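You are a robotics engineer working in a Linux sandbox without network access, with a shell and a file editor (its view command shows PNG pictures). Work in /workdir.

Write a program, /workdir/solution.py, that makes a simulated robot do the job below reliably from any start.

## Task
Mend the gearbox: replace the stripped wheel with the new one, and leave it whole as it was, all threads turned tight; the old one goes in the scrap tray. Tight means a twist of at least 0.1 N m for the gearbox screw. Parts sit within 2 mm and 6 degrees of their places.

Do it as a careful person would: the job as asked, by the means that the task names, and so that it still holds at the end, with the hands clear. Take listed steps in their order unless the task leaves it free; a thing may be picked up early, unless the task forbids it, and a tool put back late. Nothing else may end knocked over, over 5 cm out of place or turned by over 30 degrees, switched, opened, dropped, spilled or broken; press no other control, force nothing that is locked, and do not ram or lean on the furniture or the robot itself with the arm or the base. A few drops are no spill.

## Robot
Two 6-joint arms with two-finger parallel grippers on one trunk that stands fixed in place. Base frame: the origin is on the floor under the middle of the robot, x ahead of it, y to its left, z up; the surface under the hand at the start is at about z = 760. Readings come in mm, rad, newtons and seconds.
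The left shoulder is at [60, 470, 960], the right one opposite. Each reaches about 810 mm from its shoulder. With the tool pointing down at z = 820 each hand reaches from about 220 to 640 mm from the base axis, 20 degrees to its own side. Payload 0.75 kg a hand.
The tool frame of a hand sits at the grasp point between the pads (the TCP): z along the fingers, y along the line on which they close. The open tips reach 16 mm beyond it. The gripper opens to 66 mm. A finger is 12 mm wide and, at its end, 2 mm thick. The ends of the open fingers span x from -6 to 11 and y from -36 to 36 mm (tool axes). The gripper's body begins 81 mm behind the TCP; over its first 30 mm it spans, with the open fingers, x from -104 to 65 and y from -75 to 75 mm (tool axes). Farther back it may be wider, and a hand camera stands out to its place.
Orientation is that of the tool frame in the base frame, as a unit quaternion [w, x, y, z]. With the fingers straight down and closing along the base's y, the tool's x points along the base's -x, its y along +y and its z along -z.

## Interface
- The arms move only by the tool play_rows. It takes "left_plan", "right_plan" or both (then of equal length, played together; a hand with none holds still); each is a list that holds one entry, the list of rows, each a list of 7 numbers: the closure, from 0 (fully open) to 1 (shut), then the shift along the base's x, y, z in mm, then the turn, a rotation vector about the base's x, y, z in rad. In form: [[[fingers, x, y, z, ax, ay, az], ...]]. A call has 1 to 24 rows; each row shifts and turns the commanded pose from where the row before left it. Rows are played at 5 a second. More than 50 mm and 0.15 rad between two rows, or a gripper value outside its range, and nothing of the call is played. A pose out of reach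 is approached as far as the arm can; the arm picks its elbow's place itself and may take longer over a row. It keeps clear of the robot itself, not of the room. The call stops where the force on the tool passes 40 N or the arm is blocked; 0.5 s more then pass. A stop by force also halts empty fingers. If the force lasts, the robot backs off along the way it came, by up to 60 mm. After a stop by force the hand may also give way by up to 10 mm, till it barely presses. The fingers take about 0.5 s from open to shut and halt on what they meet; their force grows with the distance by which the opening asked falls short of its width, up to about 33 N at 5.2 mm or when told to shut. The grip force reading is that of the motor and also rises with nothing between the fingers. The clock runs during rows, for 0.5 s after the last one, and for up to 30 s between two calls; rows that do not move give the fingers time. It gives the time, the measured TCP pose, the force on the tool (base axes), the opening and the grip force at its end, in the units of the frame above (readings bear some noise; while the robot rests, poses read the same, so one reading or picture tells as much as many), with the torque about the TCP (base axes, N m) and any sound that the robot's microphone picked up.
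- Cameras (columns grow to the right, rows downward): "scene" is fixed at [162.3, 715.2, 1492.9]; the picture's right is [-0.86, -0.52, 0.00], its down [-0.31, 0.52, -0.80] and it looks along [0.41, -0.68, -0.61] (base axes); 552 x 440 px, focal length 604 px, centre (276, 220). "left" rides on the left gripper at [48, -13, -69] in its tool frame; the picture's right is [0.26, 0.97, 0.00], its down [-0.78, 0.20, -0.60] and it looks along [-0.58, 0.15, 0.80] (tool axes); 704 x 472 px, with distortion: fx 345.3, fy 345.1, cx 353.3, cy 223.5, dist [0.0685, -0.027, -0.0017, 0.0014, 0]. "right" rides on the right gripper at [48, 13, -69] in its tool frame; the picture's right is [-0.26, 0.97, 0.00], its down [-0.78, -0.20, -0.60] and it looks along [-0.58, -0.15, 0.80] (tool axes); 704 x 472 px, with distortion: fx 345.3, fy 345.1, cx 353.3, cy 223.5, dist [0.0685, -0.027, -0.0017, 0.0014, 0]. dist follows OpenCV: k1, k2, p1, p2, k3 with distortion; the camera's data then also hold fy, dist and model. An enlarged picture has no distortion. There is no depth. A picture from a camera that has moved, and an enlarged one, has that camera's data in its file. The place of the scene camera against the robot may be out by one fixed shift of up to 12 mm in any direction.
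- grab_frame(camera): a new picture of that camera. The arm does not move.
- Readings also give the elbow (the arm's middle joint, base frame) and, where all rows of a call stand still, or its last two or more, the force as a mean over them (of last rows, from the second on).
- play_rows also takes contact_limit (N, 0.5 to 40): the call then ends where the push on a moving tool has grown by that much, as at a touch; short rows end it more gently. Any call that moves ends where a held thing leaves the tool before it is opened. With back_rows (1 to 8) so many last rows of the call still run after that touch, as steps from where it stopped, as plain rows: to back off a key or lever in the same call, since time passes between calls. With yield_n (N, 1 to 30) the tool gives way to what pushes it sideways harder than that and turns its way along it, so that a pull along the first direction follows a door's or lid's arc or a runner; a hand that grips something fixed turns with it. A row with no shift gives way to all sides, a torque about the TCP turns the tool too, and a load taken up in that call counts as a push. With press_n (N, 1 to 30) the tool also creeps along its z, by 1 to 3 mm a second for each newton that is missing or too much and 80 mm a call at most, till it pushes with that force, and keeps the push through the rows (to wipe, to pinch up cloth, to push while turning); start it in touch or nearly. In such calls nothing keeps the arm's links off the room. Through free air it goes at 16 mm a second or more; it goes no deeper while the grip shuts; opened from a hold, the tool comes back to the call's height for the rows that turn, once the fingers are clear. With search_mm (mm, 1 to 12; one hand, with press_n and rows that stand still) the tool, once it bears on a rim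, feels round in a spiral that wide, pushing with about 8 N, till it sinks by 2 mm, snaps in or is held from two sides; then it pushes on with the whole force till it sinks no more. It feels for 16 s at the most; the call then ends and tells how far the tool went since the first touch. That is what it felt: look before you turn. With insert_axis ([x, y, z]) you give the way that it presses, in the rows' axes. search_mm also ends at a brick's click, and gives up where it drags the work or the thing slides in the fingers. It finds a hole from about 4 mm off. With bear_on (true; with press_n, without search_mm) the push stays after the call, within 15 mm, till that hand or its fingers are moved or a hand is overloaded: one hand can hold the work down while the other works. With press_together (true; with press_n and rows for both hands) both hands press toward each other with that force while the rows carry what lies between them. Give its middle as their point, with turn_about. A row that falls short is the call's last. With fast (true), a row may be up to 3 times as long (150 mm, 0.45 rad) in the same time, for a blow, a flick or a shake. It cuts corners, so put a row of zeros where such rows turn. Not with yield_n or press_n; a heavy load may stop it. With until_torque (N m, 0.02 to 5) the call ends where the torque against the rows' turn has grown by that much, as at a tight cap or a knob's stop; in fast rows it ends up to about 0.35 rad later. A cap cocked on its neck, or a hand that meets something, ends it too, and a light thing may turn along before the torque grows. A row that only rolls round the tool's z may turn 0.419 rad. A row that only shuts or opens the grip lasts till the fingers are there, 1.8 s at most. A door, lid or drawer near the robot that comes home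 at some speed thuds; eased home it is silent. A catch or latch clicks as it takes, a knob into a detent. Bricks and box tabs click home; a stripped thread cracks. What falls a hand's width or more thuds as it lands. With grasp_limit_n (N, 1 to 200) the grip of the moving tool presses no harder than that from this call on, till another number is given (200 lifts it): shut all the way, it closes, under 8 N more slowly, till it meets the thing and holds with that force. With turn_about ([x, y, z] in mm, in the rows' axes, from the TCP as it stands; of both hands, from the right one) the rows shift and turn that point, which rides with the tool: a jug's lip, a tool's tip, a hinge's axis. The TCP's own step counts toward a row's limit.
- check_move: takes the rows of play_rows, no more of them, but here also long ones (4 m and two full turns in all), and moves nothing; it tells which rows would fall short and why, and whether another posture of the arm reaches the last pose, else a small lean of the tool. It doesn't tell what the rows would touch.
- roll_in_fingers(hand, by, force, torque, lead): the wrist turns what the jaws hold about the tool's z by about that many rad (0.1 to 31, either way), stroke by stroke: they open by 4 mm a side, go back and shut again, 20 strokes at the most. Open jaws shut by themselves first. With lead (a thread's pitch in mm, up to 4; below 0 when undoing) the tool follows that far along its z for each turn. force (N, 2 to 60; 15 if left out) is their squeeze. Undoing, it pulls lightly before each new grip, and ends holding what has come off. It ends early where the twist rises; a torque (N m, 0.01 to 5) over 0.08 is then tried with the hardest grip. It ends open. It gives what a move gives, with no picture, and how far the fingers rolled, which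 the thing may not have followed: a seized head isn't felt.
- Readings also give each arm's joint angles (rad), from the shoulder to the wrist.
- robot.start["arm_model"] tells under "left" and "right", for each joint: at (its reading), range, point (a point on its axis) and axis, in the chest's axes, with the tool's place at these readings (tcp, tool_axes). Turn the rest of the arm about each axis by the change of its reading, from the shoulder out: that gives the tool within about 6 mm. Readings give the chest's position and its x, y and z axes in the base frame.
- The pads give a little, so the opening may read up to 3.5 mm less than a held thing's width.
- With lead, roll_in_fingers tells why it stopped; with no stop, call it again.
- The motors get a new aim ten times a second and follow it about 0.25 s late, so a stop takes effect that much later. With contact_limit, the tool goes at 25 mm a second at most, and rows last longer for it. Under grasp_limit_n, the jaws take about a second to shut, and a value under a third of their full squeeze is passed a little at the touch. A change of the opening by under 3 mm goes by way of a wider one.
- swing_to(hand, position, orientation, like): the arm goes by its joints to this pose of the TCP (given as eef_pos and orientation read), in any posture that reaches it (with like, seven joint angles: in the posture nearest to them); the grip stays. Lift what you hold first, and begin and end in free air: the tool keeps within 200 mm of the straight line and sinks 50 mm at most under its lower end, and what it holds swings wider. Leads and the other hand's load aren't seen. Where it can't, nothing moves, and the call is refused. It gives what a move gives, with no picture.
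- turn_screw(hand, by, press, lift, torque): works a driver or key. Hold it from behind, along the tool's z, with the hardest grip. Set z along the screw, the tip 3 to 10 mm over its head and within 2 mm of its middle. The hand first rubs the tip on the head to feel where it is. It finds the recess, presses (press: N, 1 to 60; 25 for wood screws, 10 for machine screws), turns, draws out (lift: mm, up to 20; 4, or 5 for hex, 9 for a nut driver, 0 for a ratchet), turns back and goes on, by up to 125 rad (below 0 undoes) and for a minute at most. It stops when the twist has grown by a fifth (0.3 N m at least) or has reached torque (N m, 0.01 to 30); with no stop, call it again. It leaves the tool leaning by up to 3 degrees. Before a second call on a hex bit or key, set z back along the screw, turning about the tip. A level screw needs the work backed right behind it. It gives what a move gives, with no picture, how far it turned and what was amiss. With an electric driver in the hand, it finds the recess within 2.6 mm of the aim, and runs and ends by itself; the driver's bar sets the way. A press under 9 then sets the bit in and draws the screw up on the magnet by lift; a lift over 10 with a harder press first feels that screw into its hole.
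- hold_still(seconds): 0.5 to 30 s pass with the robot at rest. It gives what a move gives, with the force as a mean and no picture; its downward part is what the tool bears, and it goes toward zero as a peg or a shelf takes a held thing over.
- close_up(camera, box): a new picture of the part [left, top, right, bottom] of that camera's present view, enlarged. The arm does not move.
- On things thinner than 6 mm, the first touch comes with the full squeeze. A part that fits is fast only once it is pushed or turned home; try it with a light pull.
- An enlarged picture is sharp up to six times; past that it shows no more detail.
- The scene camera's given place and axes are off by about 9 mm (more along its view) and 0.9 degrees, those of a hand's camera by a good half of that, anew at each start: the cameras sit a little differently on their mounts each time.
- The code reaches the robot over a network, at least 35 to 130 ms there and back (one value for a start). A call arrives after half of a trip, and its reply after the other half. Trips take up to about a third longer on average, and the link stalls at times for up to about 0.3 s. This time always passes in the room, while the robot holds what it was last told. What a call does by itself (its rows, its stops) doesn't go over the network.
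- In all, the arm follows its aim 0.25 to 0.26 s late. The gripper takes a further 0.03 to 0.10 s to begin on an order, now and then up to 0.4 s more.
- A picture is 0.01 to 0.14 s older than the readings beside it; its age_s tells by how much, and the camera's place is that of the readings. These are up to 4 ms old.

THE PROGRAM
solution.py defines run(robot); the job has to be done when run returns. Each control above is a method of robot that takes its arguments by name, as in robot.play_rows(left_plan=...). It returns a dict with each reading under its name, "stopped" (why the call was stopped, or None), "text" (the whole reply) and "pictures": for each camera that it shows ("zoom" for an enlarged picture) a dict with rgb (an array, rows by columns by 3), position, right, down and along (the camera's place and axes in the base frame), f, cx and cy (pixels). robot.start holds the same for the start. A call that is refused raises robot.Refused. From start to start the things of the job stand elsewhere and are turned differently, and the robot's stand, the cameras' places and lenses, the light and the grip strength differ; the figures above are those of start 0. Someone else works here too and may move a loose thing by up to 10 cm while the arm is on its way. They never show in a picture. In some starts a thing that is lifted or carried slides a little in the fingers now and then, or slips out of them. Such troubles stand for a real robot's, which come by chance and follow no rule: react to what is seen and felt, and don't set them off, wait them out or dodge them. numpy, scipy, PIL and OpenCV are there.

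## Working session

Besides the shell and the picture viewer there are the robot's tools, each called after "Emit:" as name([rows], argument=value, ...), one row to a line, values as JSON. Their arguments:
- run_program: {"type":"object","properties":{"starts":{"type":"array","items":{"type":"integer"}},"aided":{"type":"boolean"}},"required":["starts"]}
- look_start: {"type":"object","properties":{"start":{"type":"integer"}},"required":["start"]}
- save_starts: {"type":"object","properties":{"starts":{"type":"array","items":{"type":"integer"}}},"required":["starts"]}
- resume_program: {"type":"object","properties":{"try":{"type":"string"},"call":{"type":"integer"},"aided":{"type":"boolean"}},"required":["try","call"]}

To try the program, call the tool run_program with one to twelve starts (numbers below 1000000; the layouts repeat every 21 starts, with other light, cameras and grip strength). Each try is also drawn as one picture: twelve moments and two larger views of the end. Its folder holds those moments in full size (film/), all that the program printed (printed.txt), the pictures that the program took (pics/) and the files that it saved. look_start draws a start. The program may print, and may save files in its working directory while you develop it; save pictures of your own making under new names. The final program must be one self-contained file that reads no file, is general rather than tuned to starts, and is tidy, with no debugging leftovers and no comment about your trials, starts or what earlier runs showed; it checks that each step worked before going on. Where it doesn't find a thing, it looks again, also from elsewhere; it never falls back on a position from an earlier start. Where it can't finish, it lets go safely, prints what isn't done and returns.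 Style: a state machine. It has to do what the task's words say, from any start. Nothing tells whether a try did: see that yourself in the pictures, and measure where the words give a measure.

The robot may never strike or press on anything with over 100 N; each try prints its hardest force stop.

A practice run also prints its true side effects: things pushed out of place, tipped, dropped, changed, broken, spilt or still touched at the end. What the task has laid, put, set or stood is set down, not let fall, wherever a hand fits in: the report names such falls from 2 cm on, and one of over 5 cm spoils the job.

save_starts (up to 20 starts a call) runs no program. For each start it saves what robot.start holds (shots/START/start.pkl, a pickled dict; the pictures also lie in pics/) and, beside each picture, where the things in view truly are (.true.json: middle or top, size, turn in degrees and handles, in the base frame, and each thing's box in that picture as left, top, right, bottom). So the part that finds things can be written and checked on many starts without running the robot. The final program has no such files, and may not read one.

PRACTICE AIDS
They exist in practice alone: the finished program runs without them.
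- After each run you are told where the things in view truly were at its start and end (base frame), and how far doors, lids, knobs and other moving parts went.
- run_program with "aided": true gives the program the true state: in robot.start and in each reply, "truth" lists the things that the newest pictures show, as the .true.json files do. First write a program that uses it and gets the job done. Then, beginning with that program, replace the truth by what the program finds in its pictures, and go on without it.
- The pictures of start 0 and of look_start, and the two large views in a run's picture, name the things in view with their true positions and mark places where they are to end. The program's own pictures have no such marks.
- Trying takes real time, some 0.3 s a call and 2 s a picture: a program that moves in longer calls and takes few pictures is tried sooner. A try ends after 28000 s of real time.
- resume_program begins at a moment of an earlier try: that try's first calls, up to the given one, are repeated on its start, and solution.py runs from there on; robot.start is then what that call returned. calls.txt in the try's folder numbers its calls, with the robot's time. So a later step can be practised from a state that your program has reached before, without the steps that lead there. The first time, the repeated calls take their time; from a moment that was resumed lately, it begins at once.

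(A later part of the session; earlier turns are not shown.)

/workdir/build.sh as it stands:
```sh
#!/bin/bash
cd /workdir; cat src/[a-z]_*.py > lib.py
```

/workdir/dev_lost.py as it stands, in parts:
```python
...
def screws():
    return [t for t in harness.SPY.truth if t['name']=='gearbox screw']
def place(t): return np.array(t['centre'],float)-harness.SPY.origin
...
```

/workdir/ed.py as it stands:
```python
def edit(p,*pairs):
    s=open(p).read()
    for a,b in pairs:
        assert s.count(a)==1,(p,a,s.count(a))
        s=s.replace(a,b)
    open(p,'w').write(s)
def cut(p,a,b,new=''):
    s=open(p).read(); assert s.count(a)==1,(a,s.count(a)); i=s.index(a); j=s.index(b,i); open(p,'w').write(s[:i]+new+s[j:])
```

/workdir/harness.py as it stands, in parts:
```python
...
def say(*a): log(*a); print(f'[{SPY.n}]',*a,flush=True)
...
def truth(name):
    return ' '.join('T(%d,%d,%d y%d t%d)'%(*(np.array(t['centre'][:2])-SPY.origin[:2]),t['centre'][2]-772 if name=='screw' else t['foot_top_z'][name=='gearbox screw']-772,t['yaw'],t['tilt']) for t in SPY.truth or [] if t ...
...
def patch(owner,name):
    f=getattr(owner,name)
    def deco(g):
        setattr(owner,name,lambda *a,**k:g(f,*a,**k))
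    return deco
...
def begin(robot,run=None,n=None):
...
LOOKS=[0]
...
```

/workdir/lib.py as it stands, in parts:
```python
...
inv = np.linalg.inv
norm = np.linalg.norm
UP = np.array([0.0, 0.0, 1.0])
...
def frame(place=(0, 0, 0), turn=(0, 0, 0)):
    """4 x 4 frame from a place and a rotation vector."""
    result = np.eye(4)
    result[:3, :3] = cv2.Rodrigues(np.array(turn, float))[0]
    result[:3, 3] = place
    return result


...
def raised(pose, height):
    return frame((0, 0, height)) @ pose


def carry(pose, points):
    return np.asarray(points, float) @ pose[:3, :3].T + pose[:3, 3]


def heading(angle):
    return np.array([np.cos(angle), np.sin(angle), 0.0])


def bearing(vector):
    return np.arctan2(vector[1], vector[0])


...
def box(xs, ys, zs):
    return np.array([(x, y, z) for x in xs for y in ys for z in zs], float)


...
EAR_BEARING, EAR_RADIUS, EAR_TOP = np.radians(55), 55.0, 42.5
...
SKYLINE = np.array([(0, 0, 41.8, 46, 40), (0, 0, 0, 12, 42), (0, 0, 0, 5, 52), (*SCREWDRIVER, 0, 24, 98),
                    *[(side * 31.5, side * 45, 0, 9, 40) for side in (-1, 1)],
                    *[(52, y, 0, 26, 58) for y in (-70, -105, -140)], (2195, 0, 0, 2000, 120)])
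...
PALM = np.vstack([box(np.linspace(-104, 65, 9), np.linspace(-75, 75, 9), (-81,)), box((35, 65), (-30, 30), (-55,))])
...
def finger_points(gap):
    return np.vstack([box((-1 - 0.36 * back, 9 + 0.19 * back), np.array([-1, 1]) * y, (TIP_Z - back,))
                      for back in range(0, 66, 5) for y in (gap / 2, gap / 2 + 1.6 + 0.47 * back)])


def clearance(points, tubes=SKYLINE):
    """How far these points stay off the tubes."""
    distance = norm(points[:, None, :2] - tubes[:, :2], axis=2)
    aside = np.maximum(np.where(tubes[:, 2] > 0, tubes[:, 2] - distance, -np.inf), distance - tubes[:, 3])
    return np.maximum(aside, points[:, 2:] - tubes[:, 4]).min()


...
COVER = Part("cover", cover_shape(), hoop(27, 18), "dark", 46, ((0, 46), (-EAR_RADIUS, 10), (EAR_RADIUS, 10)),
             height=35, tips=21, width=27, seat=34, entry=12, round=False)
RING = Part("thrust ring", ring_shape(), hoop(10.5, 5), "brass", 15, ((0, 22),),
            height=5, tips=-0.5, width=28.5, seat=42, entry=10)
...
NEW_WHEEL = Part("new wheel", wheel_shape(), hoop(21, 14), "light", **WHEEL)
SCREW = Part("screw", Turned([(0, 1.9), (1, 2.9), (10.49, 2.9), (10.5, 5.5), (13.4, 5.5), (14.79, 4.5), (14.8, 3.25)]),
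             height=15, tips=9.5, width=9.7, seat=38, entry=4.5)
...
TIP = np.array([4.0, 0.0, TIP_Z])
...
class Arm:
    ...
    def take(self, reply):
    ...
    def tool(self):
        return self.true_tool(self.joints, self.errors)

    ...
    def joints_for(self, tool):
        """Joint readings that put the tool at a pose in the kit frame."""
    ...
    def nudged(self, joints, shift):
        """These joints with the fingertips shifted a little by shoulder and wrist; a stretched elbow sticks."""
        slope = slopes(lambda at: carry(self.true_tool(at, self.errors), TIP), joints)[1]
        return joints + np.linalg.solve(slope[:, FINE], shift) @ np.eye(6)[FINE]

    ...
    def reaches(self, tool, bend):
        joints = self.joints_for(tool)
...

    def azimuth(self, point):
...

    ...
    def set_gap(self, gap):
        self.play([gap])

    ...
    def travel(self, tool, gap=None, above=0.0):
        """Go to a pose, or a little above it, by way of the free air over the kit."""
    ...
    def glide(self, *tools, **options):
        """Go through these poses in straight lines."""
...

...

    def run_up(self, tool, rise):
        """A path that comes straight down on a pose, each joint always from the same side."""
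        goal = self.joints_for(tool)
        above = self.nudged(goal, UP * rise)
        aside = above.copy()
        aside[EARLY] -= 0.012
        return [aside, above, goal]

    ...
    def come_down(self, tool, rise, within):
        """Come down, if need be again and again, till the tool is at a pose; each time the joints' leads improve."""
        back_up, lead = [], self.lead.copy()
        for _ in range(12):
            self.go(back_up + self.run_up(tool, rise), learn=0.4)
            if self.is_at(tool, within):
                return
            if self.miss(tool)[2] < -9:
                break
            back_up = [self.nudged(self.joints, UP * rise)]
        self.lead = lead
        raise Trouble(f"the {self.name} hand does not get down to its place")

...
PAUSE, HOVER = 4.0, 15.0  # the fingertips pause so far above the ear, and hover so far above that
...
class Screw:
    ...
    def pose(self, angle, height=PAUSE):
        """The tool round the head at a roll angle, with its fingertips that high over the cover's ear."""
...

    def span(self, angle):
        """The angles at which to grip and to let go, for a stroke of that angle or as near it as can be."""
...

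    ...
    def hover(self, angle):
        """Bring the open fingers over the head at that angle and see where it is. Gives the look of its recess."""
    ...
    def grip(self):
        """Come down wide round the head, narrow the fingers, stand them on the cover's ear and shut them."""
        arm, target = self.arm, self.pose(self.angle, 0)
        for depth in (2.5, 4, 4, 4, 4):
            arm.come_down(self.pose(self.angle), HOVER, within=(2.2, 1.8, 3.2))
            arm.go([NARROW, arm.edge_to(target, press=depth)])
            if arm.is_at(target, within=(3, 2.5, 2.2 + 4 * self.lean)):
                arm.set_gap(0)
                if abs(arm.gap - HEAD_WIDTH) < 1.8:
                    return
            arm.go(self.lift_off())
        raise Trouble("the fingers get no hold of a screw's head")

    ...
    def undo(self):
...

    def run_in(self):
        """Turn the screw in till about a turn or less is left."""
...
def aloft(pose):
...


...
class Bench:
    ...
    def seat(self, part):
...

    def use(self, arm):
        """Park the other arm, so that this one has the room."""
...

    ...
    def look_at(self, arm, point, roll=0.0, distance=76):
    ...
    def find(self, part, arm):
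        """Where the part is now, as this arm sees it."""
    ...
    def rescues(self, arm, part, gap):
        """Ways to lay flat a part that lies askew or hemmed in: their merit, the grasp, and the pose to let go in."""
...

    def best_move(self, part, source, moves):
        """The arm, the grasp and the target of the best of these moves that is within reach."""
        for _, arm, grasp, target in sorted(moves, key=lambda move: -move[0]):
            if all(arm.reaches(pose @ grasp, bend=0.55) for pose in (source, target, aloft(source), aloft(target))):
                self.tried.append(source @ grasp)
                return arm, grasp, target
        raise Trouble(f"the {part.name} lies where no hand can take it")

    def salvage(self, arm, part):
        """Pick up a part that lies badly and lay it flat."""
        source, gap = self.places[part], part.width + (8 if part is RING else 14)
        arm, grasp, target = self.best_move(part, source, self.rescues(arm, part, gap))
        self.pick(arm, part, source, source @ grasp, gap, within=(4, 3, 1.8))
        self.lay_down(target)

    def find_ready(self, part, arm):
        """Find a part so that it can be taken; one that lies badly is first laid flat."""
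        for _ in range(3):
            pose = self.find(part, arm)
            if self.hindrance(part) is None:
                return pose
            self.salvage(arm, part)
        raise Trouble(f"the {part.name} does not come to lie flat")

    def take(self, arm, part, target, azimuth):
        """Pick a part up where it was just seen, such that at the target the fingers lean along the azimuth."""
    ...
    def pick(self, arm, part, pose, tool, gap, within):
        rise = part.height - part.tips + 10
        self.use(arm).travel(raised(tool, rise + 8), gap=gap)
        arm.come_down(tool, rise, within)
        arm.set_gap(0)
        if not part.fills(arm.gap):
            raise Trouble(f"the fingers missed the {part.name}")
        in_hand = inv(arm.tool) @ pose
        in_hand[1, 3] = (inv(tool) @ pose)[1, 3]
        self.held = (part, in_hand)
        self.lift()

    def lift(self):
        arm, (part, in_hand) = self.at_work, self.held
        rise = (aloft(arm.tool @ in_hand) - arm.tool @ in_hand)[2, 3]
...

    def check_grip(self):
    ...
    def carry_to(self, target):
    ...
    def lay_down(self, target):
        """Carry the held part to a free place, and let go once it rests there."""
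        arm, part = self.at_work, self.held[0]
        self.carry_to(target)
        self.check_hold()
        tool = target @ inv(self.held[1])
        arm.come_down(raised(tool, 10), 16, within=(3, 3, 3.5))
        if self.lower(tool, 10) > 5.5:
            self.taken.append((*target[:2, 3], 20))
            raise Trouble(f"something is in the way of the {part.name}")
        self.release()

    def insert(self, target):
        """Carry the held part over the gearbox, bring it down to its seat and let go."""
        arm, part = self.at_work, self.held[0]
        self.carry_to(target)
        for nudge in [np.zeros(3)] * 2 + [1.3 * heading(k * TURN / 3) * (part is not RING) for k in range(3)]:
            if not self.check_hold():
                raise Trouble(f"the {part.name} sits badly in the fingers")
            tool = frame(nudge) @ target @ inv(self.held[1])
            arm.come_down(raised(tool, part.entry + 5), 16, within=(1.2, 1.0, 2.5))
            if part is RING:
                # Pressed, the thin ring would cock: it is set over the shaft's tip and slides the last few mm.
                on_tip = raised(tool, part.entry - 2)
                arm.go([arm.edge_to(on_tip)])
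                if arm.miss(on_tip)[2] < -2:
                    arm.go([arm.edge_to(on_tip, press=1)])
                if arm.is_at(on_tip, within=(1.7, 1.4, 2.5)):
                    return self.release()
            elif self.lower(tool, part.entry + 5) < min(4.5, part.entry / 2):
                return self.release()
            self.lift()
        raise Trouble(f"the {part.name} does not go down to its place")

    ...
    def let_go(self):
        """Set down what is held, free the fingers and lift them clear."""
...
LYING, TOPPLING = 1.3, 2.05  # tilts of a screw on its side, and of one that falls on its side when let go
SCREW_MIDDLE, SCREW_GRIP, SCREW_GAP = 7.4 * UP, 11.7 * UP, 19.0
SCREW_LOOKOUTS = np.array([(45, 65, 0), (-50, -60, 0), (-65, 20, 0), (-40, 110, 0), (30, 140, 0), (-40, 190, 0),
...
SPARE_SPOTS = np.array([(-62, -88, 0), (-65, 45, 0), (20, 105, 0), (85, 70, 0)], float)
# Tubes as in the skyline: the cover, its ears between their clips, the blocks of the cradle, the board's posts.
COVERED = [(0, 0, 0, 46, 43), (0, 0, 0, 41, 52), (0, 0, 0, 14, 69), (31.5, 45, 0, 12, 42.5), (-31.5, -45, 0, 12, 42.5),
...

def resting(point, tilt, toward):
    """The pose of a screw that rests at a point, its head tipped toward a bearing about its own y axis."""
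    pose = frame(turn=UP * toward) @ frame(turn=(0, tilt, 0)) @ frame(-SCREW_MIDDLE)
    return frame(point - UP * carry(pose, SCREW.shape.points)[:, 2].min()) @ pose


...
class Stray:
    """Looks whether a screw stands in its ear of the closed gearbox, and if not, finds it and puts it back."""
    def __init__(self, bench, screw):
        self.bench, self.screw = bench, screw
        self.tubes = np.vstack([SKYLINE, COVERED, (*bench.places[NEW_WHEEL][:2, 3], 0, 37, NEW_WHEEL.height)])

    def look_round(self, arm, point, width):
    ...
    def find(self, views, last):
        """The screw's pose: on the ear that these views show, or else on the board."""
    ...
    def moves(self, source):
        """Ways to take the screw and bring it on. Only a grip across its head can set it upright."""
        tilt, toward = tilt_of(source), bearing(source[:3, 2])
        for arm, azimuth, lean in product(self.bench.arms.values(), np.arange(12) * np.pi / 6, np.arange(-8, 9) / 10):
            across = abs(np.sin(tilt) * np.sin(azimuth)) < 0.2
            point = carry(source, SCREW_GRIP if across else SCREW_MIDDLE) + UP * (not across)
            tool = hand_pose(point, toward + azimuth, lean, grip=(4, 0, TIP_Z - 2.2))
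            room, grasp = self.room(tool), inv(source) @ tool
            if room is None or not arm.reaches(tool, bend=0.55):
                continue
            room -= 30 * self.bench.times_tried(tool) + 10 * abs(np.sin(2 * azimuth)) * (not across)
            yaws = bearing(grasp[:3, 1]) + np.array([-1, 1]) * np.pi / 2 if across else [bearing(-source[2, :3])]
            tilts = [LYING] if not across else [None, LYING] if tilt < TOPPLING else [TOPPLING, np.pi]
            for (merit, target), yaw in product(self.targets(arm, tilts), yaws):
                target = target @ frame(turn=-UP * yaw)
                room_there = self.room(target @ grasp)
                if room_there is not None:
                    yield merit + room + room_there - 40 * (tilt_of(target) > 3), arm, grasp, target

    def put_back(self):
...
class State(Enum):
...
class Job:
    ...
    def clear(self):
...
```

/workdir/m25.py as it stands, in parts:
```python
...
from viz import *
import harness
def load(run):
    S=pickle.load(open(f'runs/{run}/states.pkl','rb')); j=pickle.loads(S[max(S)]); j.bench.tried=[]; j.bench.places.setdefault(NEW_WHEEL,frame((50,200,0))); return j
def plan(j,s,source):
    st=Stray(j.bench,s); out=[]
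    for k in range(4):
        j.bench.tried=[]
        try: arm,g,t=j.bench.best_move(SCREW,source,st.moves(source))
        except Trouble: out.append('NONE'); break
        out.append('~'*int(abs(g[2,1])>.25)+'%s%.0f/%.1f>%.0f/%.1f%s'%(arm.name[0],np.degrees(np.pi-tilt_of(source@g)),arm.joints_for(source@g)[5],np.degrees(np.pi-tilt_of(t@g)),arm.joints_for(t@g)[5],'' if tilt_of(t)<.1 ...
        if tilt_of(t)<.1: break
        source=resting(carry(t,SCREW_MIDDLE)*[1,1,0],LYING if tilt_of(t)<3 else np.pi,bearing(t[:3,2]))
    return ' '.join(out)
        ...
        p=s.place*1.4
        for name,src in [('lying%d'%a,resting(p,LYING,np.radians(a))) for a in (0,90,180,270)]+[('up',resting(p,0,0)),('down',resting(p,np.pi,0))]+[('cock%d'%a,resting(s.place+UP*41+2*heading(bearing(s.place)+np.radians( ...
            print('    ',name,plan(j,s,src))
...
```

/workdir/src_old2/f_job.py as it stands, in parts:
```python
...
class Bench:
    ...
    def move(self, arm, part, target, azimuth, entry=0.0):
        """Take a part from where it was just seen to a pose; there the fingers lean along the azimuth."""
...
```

```bash
cd /workdir && python3 - <<'E'
from ed import *
edit('src/d_arm.py',
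('''    def run_up(self, tool, rise):
        """A path that comes straight down on a pose, each joint always from the same side."""
        goal = self.joints_for(tool)
        above = self.nudged(goal, UP * rise)
''','''    def run_up(self, tool, rise):
        """A path that comes down on a pose from that shift above it, each joint always from the same side."""
        goal = self.joints_for(tool)
        above = self.nudged(goal, rise)
'''),
('back_up = [self.nudged(self.joints, UP * rise)]','back_up = [self.nudged(self.joints, rise)]'))
edit('src/e_screws.py',('arm.come_down(self.pose(self.angle), HOVER,','arm.come_down(self.pose(self.angle), UP * HOVER,'))
edit('src/f_job.py',
('arm.come_down(raised(tool, 10), 16,','arm.come_down(raised(tool, 10), UP * 16,'),
('arm.come_down(raised(tool, part.entry + 5), 16,','arm.come_down(raised(tool, part.entry + 5), UP * 16,'),
('''        rise = part.height - part.tips + 10
        self.use(arm).travel(raised(tool, rise + 8), gap=gap)
        arm.come_down(tool, rise, within)
''','''        """Grip a part and lift it. A screw lies close to the gearbox, so the fingers go to it tips first."""
        rise = UP * (part.height - part.tips + 10)
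        if part is SCREW:
            rise = tool[:3, 2] / tool[2, 2] * max(rise[2], EAR_TOP + 6 - carry(tool, TIP)[2])
        self.use(arm).travel(frame(rise) @ raised(tool, 8), gap=gap)
        arm.come_down(tool, rise, within)
'''),
('''        self.held = (part, in_hand)
        self.lift()
''','''        self.held = (part, in_hand)
        if part is SCREW:
            arm.glide(frame(rise) @ arm.tool)
        self.lift()
'''),
('''        source, gap = self.places[part], part.width + (8 if part is RING else 14)
        arm, grasp, target = self.best_move(part, source, self.rescues(arm, part, gap))
        self.pick(arm, part, source, source @ grasp, gap, within=(4, 3, 1.8))
''','''        source, gap, depth = self.places[part], part.width + (8 if part is RING else 14), 1.8
        x, y, z = carry(inv(self.gearbox), source[:3, 3])
        if part is RING and 15 < np.hypot(x, y) < 34 and z < 36:
            # Inside the housing half of it is hidden, but it only fits between the wheel's hub and the wall.
            source, depth = self.gearbox @ frame(26 * heading(bearing((x, y))) + 29.5 * UP), 3.2
            self.places[part] = source
        moves = [move for hand in self.arms.values() for move in self.rescues(hand, part, gap)]
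        hand, grasp, target = self.best_move(part, source, moves, favourite=arm)
        self.pick(hand, part, source, source @ grasp, gap, within=(4, 3, depth))
'''),
('''    def best_move(self, part, source, moves):
        """The arm, the grasp and the target of the best of these moves that is within reach."""
        for _, arm, grasp, target in sorted(moves, key=lambda move: -move[0]):
            if all(arm.reaches(pose @ grasp, bend=0.55) for pose in (source, target, aloft(source), aloft(target))):
                self.tried.append(source @ grasp)
''','''    def best_move(self, part, source, moves):
        """The arm, the grasp and the target of the best move within reach; the arm that saw the part goes first."""
        for _, arm, grasp, target in sorted(moves, key=lambda move: -move[0] - 15 * (move[1] is self.at_work)):
            if all(arm.reaches(pose @ grasp, bend=0.55) for pose in (source, target, aloft(source), aloft(target))):
                if arm is not self.at_work:
                    self.look_at(arm, source[:3, 3])
                self.tried.append(source @ grasp)
'''),
('hand, grasp, target = self.best_move(part, source, moves, favourite=arm)','arm, grasp, target = self.best_move(part, source, moves)'),
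('moves = [move for hand in self.arms.values() for move in self.rescues(hand, part, gap)]','moves = [move for arm in self.arms.values() for move in self.rescues(arm, part, gap)]'),
('self.pick(hand, part,','self.pick(arm, part,'),
('def salvage(self, arm, part):','def salvage(self, part):'),
('self.salvage(arm, part)','self.salvage(part)'))
cut('src/g_strays.py','# Tubes as in the skyline','\n\n\ndef resting','''# Tubes as in the skyline: the cover, the posts on the board, the worm's tube, the blocks of the cradle.
COVERED = [(0, 0, 0, 46, 43), (0, 0, 0, 41, 52), (0, 0, 0, 14, 69), (-45, -130, 0, 8, 15), (105, 120, 0, 9, 12),
           *[(51, y, 0, 11, 41) for y in (19, 4, -11, -26, -41)],
           *[(x, y, 0, 10, 9) for x, y in ((-54, -5), (-9.5, 53), (52, 14))]]''')
edit('src/g_strays.py',
('7.4 * UP, 11.7 * UP, 19.0','7.4 * UP, 11.7 * UP, 18.0'),
('''        self.tubes = np.vstack([SKYLINE, COVERED, (*bench.places[NEW_WHEEL][:2, 3], 0, 37, NEW_WHEEL.height)])
''','''        clips = [(x, y, 0, 4.5, z) for x, y, z in carry(bench.gearbox, box((-54, 54), (-10, 10), (43,)))]
        wheel = (*bench.places[NEW_WHEEL][:2, 3], 0, 37, NEW_WHEEL.height)
        self.tubes = np.vstack([SKYLINE, COVERED, clips, wheel, (*screw.place[:2], 0, 9, EAR_TOP)])
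'''),
("np.arange(12) * np.pi / 6, np.arange(-8, 9) / 10):","np.arange(24) * np.pi / 12, np.arange(-8, 9) / 10):"))
E
./build.sh; awk 'length>120' lib.py; sed -i 's/j.bench.tried=\[\]; j.bench.places/j.bench.tried=[]; j.bench.look_at=lambda *a:None; j.bench.places/; s/st=Stray(j.bench,s); out=\[\]/st=Stray(j.bench,s); out=[]; j.bench.at_work=s.arm/' m25.py; sed -i "s/\[('up',resting(p,0,0)),/[('up',resting(p,0,0)),('near',resting(s.place+15*heading(bearing(s.place)+.8),0,0)),('near-',resting(s.place+15*heading(bearing(s.place)-1.2),0,0)),('lnear',resting(s.place+16*heading(bearing(s.place)+.5),LYING,bearing(s.place)+2)),/" m25.py; (timeout 500 python3 m25.py 157 > /tmp/a.txt 2>&1 &  timeout 500 python3 m25.py 150 > /tmp/b.txt 2>&1; wait); grep -v 'move screw' /tmp/a.txt /tmp/b.txt -h
```

```text
157 left [32.47 43.2 ] dist 549
Traceback (most recent call last):
  File "/workdir/m25.py", line 23, in <module>
    print('    ',name,plan(j,s,src))
                      ~~~~^^^^^^^^^
  File "/workdir/m25.py", line 10, in plan
    try: arm,g,t=j.bench.best_move(SCREW,source,st.moves(source))
                 ~~~~~~~~~~~~~~~~~^^^^^^^^^^^^^^^^^^^^^^^^^^^^^^^
  File "/workdir/harness.py", line 45, in <lambda>
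    setattr(owner,name,lambda *a,**k:g(f,*a,**k))
                                     ~^^^^^^^^^^
  File "/workdir/harness.py", line 202, in _
    t=time.process_time(); arm,g,target=f(s,part,source,moves); log('  move',part.name,arm.name,'lean %.0f roll %.1f -> lean %.0f roll %.1f'%(np.degrees(np.pi-tilt_of(source@g)),arm.joints_for(source@g)[5],np.degrees(np.pi-tilt_of(target@g)),arm.joints_for(target@g)[5]),P(target),'%.0fs'%(time.process_time()-t)); return arm,g,target
                                                                ~~~^^^^^^^^^^^^^^^^^^^^^^^^^^^^^^^^^^^^^^^^^^^^^^^^^^^^^^^^^^^^^^^^^^^^^^^^^^^^^^^^^^^^^^^^^^^^^^^^^^^^^^^^^^^^^^^^^^^^^^^^^^^^^^^^^^^^^^^^^^^^^^^^^^^^^^^^^^^^^^^^^^^^^^^^^^^^^^^^^^^^^^^^^^^^^^^^^^^^^^^^^^^^^^^^^^^^^^^^^^^^^^^^^^^^^^^^^^^^^^^^^^^^^^
  File "/workdir/harness.py", line 8, in log
    def log(*a): print(f'[{SPY.n} {SPY.t:.0f}]',*a,file=LOG)
                           ^^^
NameError: name 'SPY' is not defined. Did you mean: 'Spy'?
150 left [28.84 45.93] dist 471
Traceback (most recent call last):
  File "/workdir/m25.py", line 23, in <module>
    print('    ',name,plan(j,s,src))
                      ~~~~^^^^^^^^^
  File "/workdir/m25.py", line 10, in plan
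    try: arm,g,t=j.bench.best_move(SCREW,source,st.moves(source))
                 ~~~~~~~~~~~~~~~~~^^^^^^^^^^^^^^^^^^^^^^^^^^^^^^^
  File "/workdir/harness.py", line 45, in <lambda>
    setattr(owner,name,lambda *a,**k:g(f,*a,**k))
                                     ~^^^^^^^^^^
  File "/workdir/harness.py", line 202, in _
    t=time.process_time(); arm,g,target=f(s,part,source,moves); log('  move',part.name,arm.name,'lean %.0f roll %.1f -> lean %.0f roll %.1f'%(np.degrees(np.pi-tilt_of(source@g)),arm.joints_for(source@g)[5],np.degrees(np.pi-tilt_of(target@g)),arm.joints_for(target@g)[5]),P(target),'%.0fs'%(time.process_time()-t)); return arm,g,target
                                                                ~~~^^^^^^^^^^^^^^^^^^^^^^^^^^^^^^^^^^^^^^^^^^^^^^^^^^^^^^^^^^^^^^^^^^^^^^^^^^^^^^^^^^^^^^^^^^^^^^^^^^^^^^^^^^^^^^^^^^^^^^^^^^^^^^^^^^^^^^^^^^^^^^^^^^^^^^^^^^^^^^^^^^^^^^^^^^^^^^^^^^^^^^^^^^^^^^^^^^^^^^^^^^^^^^^^^^^^^^^^^^^^^^^^^^^^^^^^^^^^^^^^^^^^^^
  File "/workdir/harness.py", line 8, in log
    def log(*a): print(f'[{SPY.n} {SPY.t:.0f}]',*a,file=LOG)
                           ^^^
NameError: name 'SPY' is not defined. Did you mean: 'Spy'?
```

```bash
cd /workdir && sed -i 's/^import harness$/import harness; harness.log=lambda *a:None/' m25.py; (timeout 500 python3 m25.py 157 > /tmp/a.txt 2>&1 &  timeout 500 python3 m25.py 150 > /tmp/b.txt 2>&1; wait); cut -c1-200 /tmp/a.txt /tmp/b.txt
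```

```text
157 left [32.47 43.2 ] dist 549
     lying0 ~l17/-2.2>17/1.1@(-59,41 t74) l23/-2.5>52/-2.2
     lying90 l40/-1.8>34/1.5
     lying180 ~l17/1.9>17/1.3@(26,101 t74) l40/-0.4>34/1.5
     lying270 ~l17/-2.2>17/2.1@(-61,39 t74) l29/2.1>46/-1.9
     up l11/-1.9>11/-1.6
     near NONE
     near- NONE
     lnear ~l17/1.7>17/1.3@(26,101 t74) l40/-0.4>34/1.5
     down l23/1.5>40/2.3@(-68,39 t117) l40/-2.2>34/1.5
     cock0 l29/-1.9>34/1.5
     cock100 ~l0/1.7>11/1.2@(-61,39 t74) l29/2.1>46/-1.9
   64s
157 left [-29.37 -47.09] dist 566
     lying0 ~l17/1.6>17/-2.7@(26,101 t74) l34/0.7>40/-1.5
     lying90 ~l23/1.5>23/2.0@(-61,39 t74) l29/2.1>46/1.8
     lying180 l29/-1.7>46/1.8
     lying270 r29/2.1>46/1.6
     up l6/2.0>6/1.9
     near r11/2.4>11/-2.6
     near- NONE
     lnear ~r17/2.5>17/-1.4@(-58,-82 t74) r34/-0.3>40/-1.6
     down l23/-1.4>40/2.3@(-68,39 t117) l34/-2.1>40/-1.5
     cock0 l6/-1.2>57/2.1
     cock100 l0/0.5>63/2.2
   68s
150 left [28.84 45.93] dist 471
     lying0 l34/-2.6>40/1.0
     lying90 l23/1.7>52/-2.7
     lying180 ~l17/1.9>17/1.3@(26,101 t74) l23/-2.6>52/-2.7
     lying270 l11/1.8>11/-0.1@(26,101 t74) l23/-2.6>52/-2.7
     up l11/-1.6>11/-1.5
     near l11/2.1>11/1.6
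     near- NONE
     lnear ~l17/1.8>17/1.3@(26,101 t74) l23/-2.6>52/-2.7
     down l23/1.3>40/-2.7@(27,105 t117) l29/-1.4>46/-2.4
     cock0 l34/-2.0>29/1.6
     cock100 ~l0/-1.2>11/-2.1@(24,99 t74) l23/2.2>52/-2.7
   63s
150 left [-31.42 -46.92] dist 506
     lying0 ~l11/-0.5>11/1.7@(-59,41 t74) l23/-2.0>52/2.1
     lying90 ~l23/1.7>23/2.2@(-61,39 t74) l29/1.7>46/2.0
     lying180 l29/-1.5>46/2.0
     lying270 l17/-0.5>57/2.2
     up l11/2.0>11/1.7
     near l11/-0.5>11/1.3
     near- NONE
     lnear ~l17/-0.6>17/1.5@(-59,41 t74) l23/-2.0>52/2.1
     down l23/-1.0>40/-2.7@(27,105 t117) l29/-1.4>46/2.0
     cock0 l23/2.2>40/-1.3
     cock100 l17/0.5>46/2.0
   80s
```

```bash
cd /workdir && cat > dev_mix.py <<'E'
import sys,os,pickle; sys.path.insert(0,'/workdir')
import harness, numpy as np
from lib import *
from harness import say, keep, truth, log, patch
from builtins import print
def pull_out(job,s,rnd,kind):
    job.bench.use(s.arm); a=s.arm
    s.rise(); s.hover(s.span(.5)[0]); s.grip()
    a.glide(raised(a.tool,8),raised(a.tool,22))
    start=a.tool
    for _ in range(50):
        tilt=rnd.uniform(.5,.8)*rnd.choice([-1,1]); side=rnd.uniform(-.4,.4)
        shift=rnd.uniform(8,20)*heading(bearing(s.place)+rnd.uniform(-1.1,1.1))+UP*6 if kind else -UP*8
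        goal=frame(shift)@start@frame(TIP,(side,tilt,0))@frame(-TIP)
        if a.reaches(goal,.5) and clearance(carry(goal,PALM))>25 and clearance(carry(goal,finger_points(20)),np.array(COVERED))>3: break
    else: goal=frame(shift)@start
    a.glide(goal)
    a.set_gap(20); harness.SPY.hold_still(seconds=1.5); a.glide(raised(a.tool,25)); s.angle=None
    harness.SPY.grab_frame(camera=a.name)
def until(job,state):
    harness.STOP_AT=state
    try: job.run()
    except harness.Halt: pass
    return job.state is state
def single(job,n,rnd):
    b=job.bench; until(job,State.UNDO_SCREWS); s=job.screws[n%2]
    b.find(NEW_WHEEL,job.left); b.use(s.arm); s.undo()
    for k in range(4):
        try: pull_out(job,s,rnd,(k+n//2)%3>0)
        except Trouble as t: say(t); b.let_go()
        say('OUT',truth('screw'))
        for _ in range(3):
            try:
                harness.LOOKS[0]=0; Stray(b,s).put_back(); say('BACK',truth('screw')); break
            except (Trouble,b.robot.Refused) as t: say(t); b.let_go()
        else: return
    b.use(s.arm); s.run_in(); say('IN',truth('screw'))
def cover(job,n,rnd):
    b=job.bench; left=[3]
    @patch(Bench,'pick')
    def _(f,s,arm,part,pose,*a,**k):
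        f(s,arm,part,pose,*a,**k)
        if part is COVER and left[0] and norm(pose[:2,3])<10:
            left[0]-=1; arm.set_gap(COVER.width+rnd.uniform(3,8)); harness.SPY.hold_still(seconds=1); arm.set_gap(0); harness.SPY.grab_frame(camera='scene'); say('DROP',truth('screw'),truth('cover')); s.check_grip()
    until(job,State.RING_OFF); say('LAST',truth('screw'),truth('cover'))
def ring(job,n,rnd):
    b=job.bench; a=job.left
    if not until(job,State.RING_OFF): return
    for k in range(5):
        b.find(RING,a); b.take(a,RING,b.seat(RING),a.azimuth(np.zeros(3)))
        b.carry_to(frame(rnd.uniform(*((15,32),(15,32),(40,62))[(k+n)%3])*heading(rnd.uniform(.7,2.2)))@b.seat(RING))
        a.set_gap(RING.width+8); harness.SPY.hold_still(seconds=1); a.set_gap(0); b.let_go(); harness.SPY.grab_frame(camera='scene'); say('DROP',truth('thrust ring'))
        job.state=State.RING_ON; job.failures.clear(); harness.MAX_FAIL=5
        if not until(job,State.COVER_ON): return
        say('BACK',truth('thrust ring'))
@harness.guarded
def run(robot):
    n=int(os.getcwd().split('start')[-1]); harness.MAX_LOOKS=60
    {0:cover,1:cover,2:cover,3:single,4:single,5:single,6:single,7:ring,8:ring,9:single}[n%10](harness.begin(robot),n,np.random.default_rng(n))
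E
cp dev_mix.py solution.py; python3 -c "import ast;ast.parse(open('/workdir/solution.py').read())"; for n in 170 171 172 173 174 175 176 177 178 179; do echo -n "$n:$((n%21)) "; done
```

```text
170:2 171:3 172:4 173:5 174:6 175:7 176:8 177:9 178:10 179:11 
```

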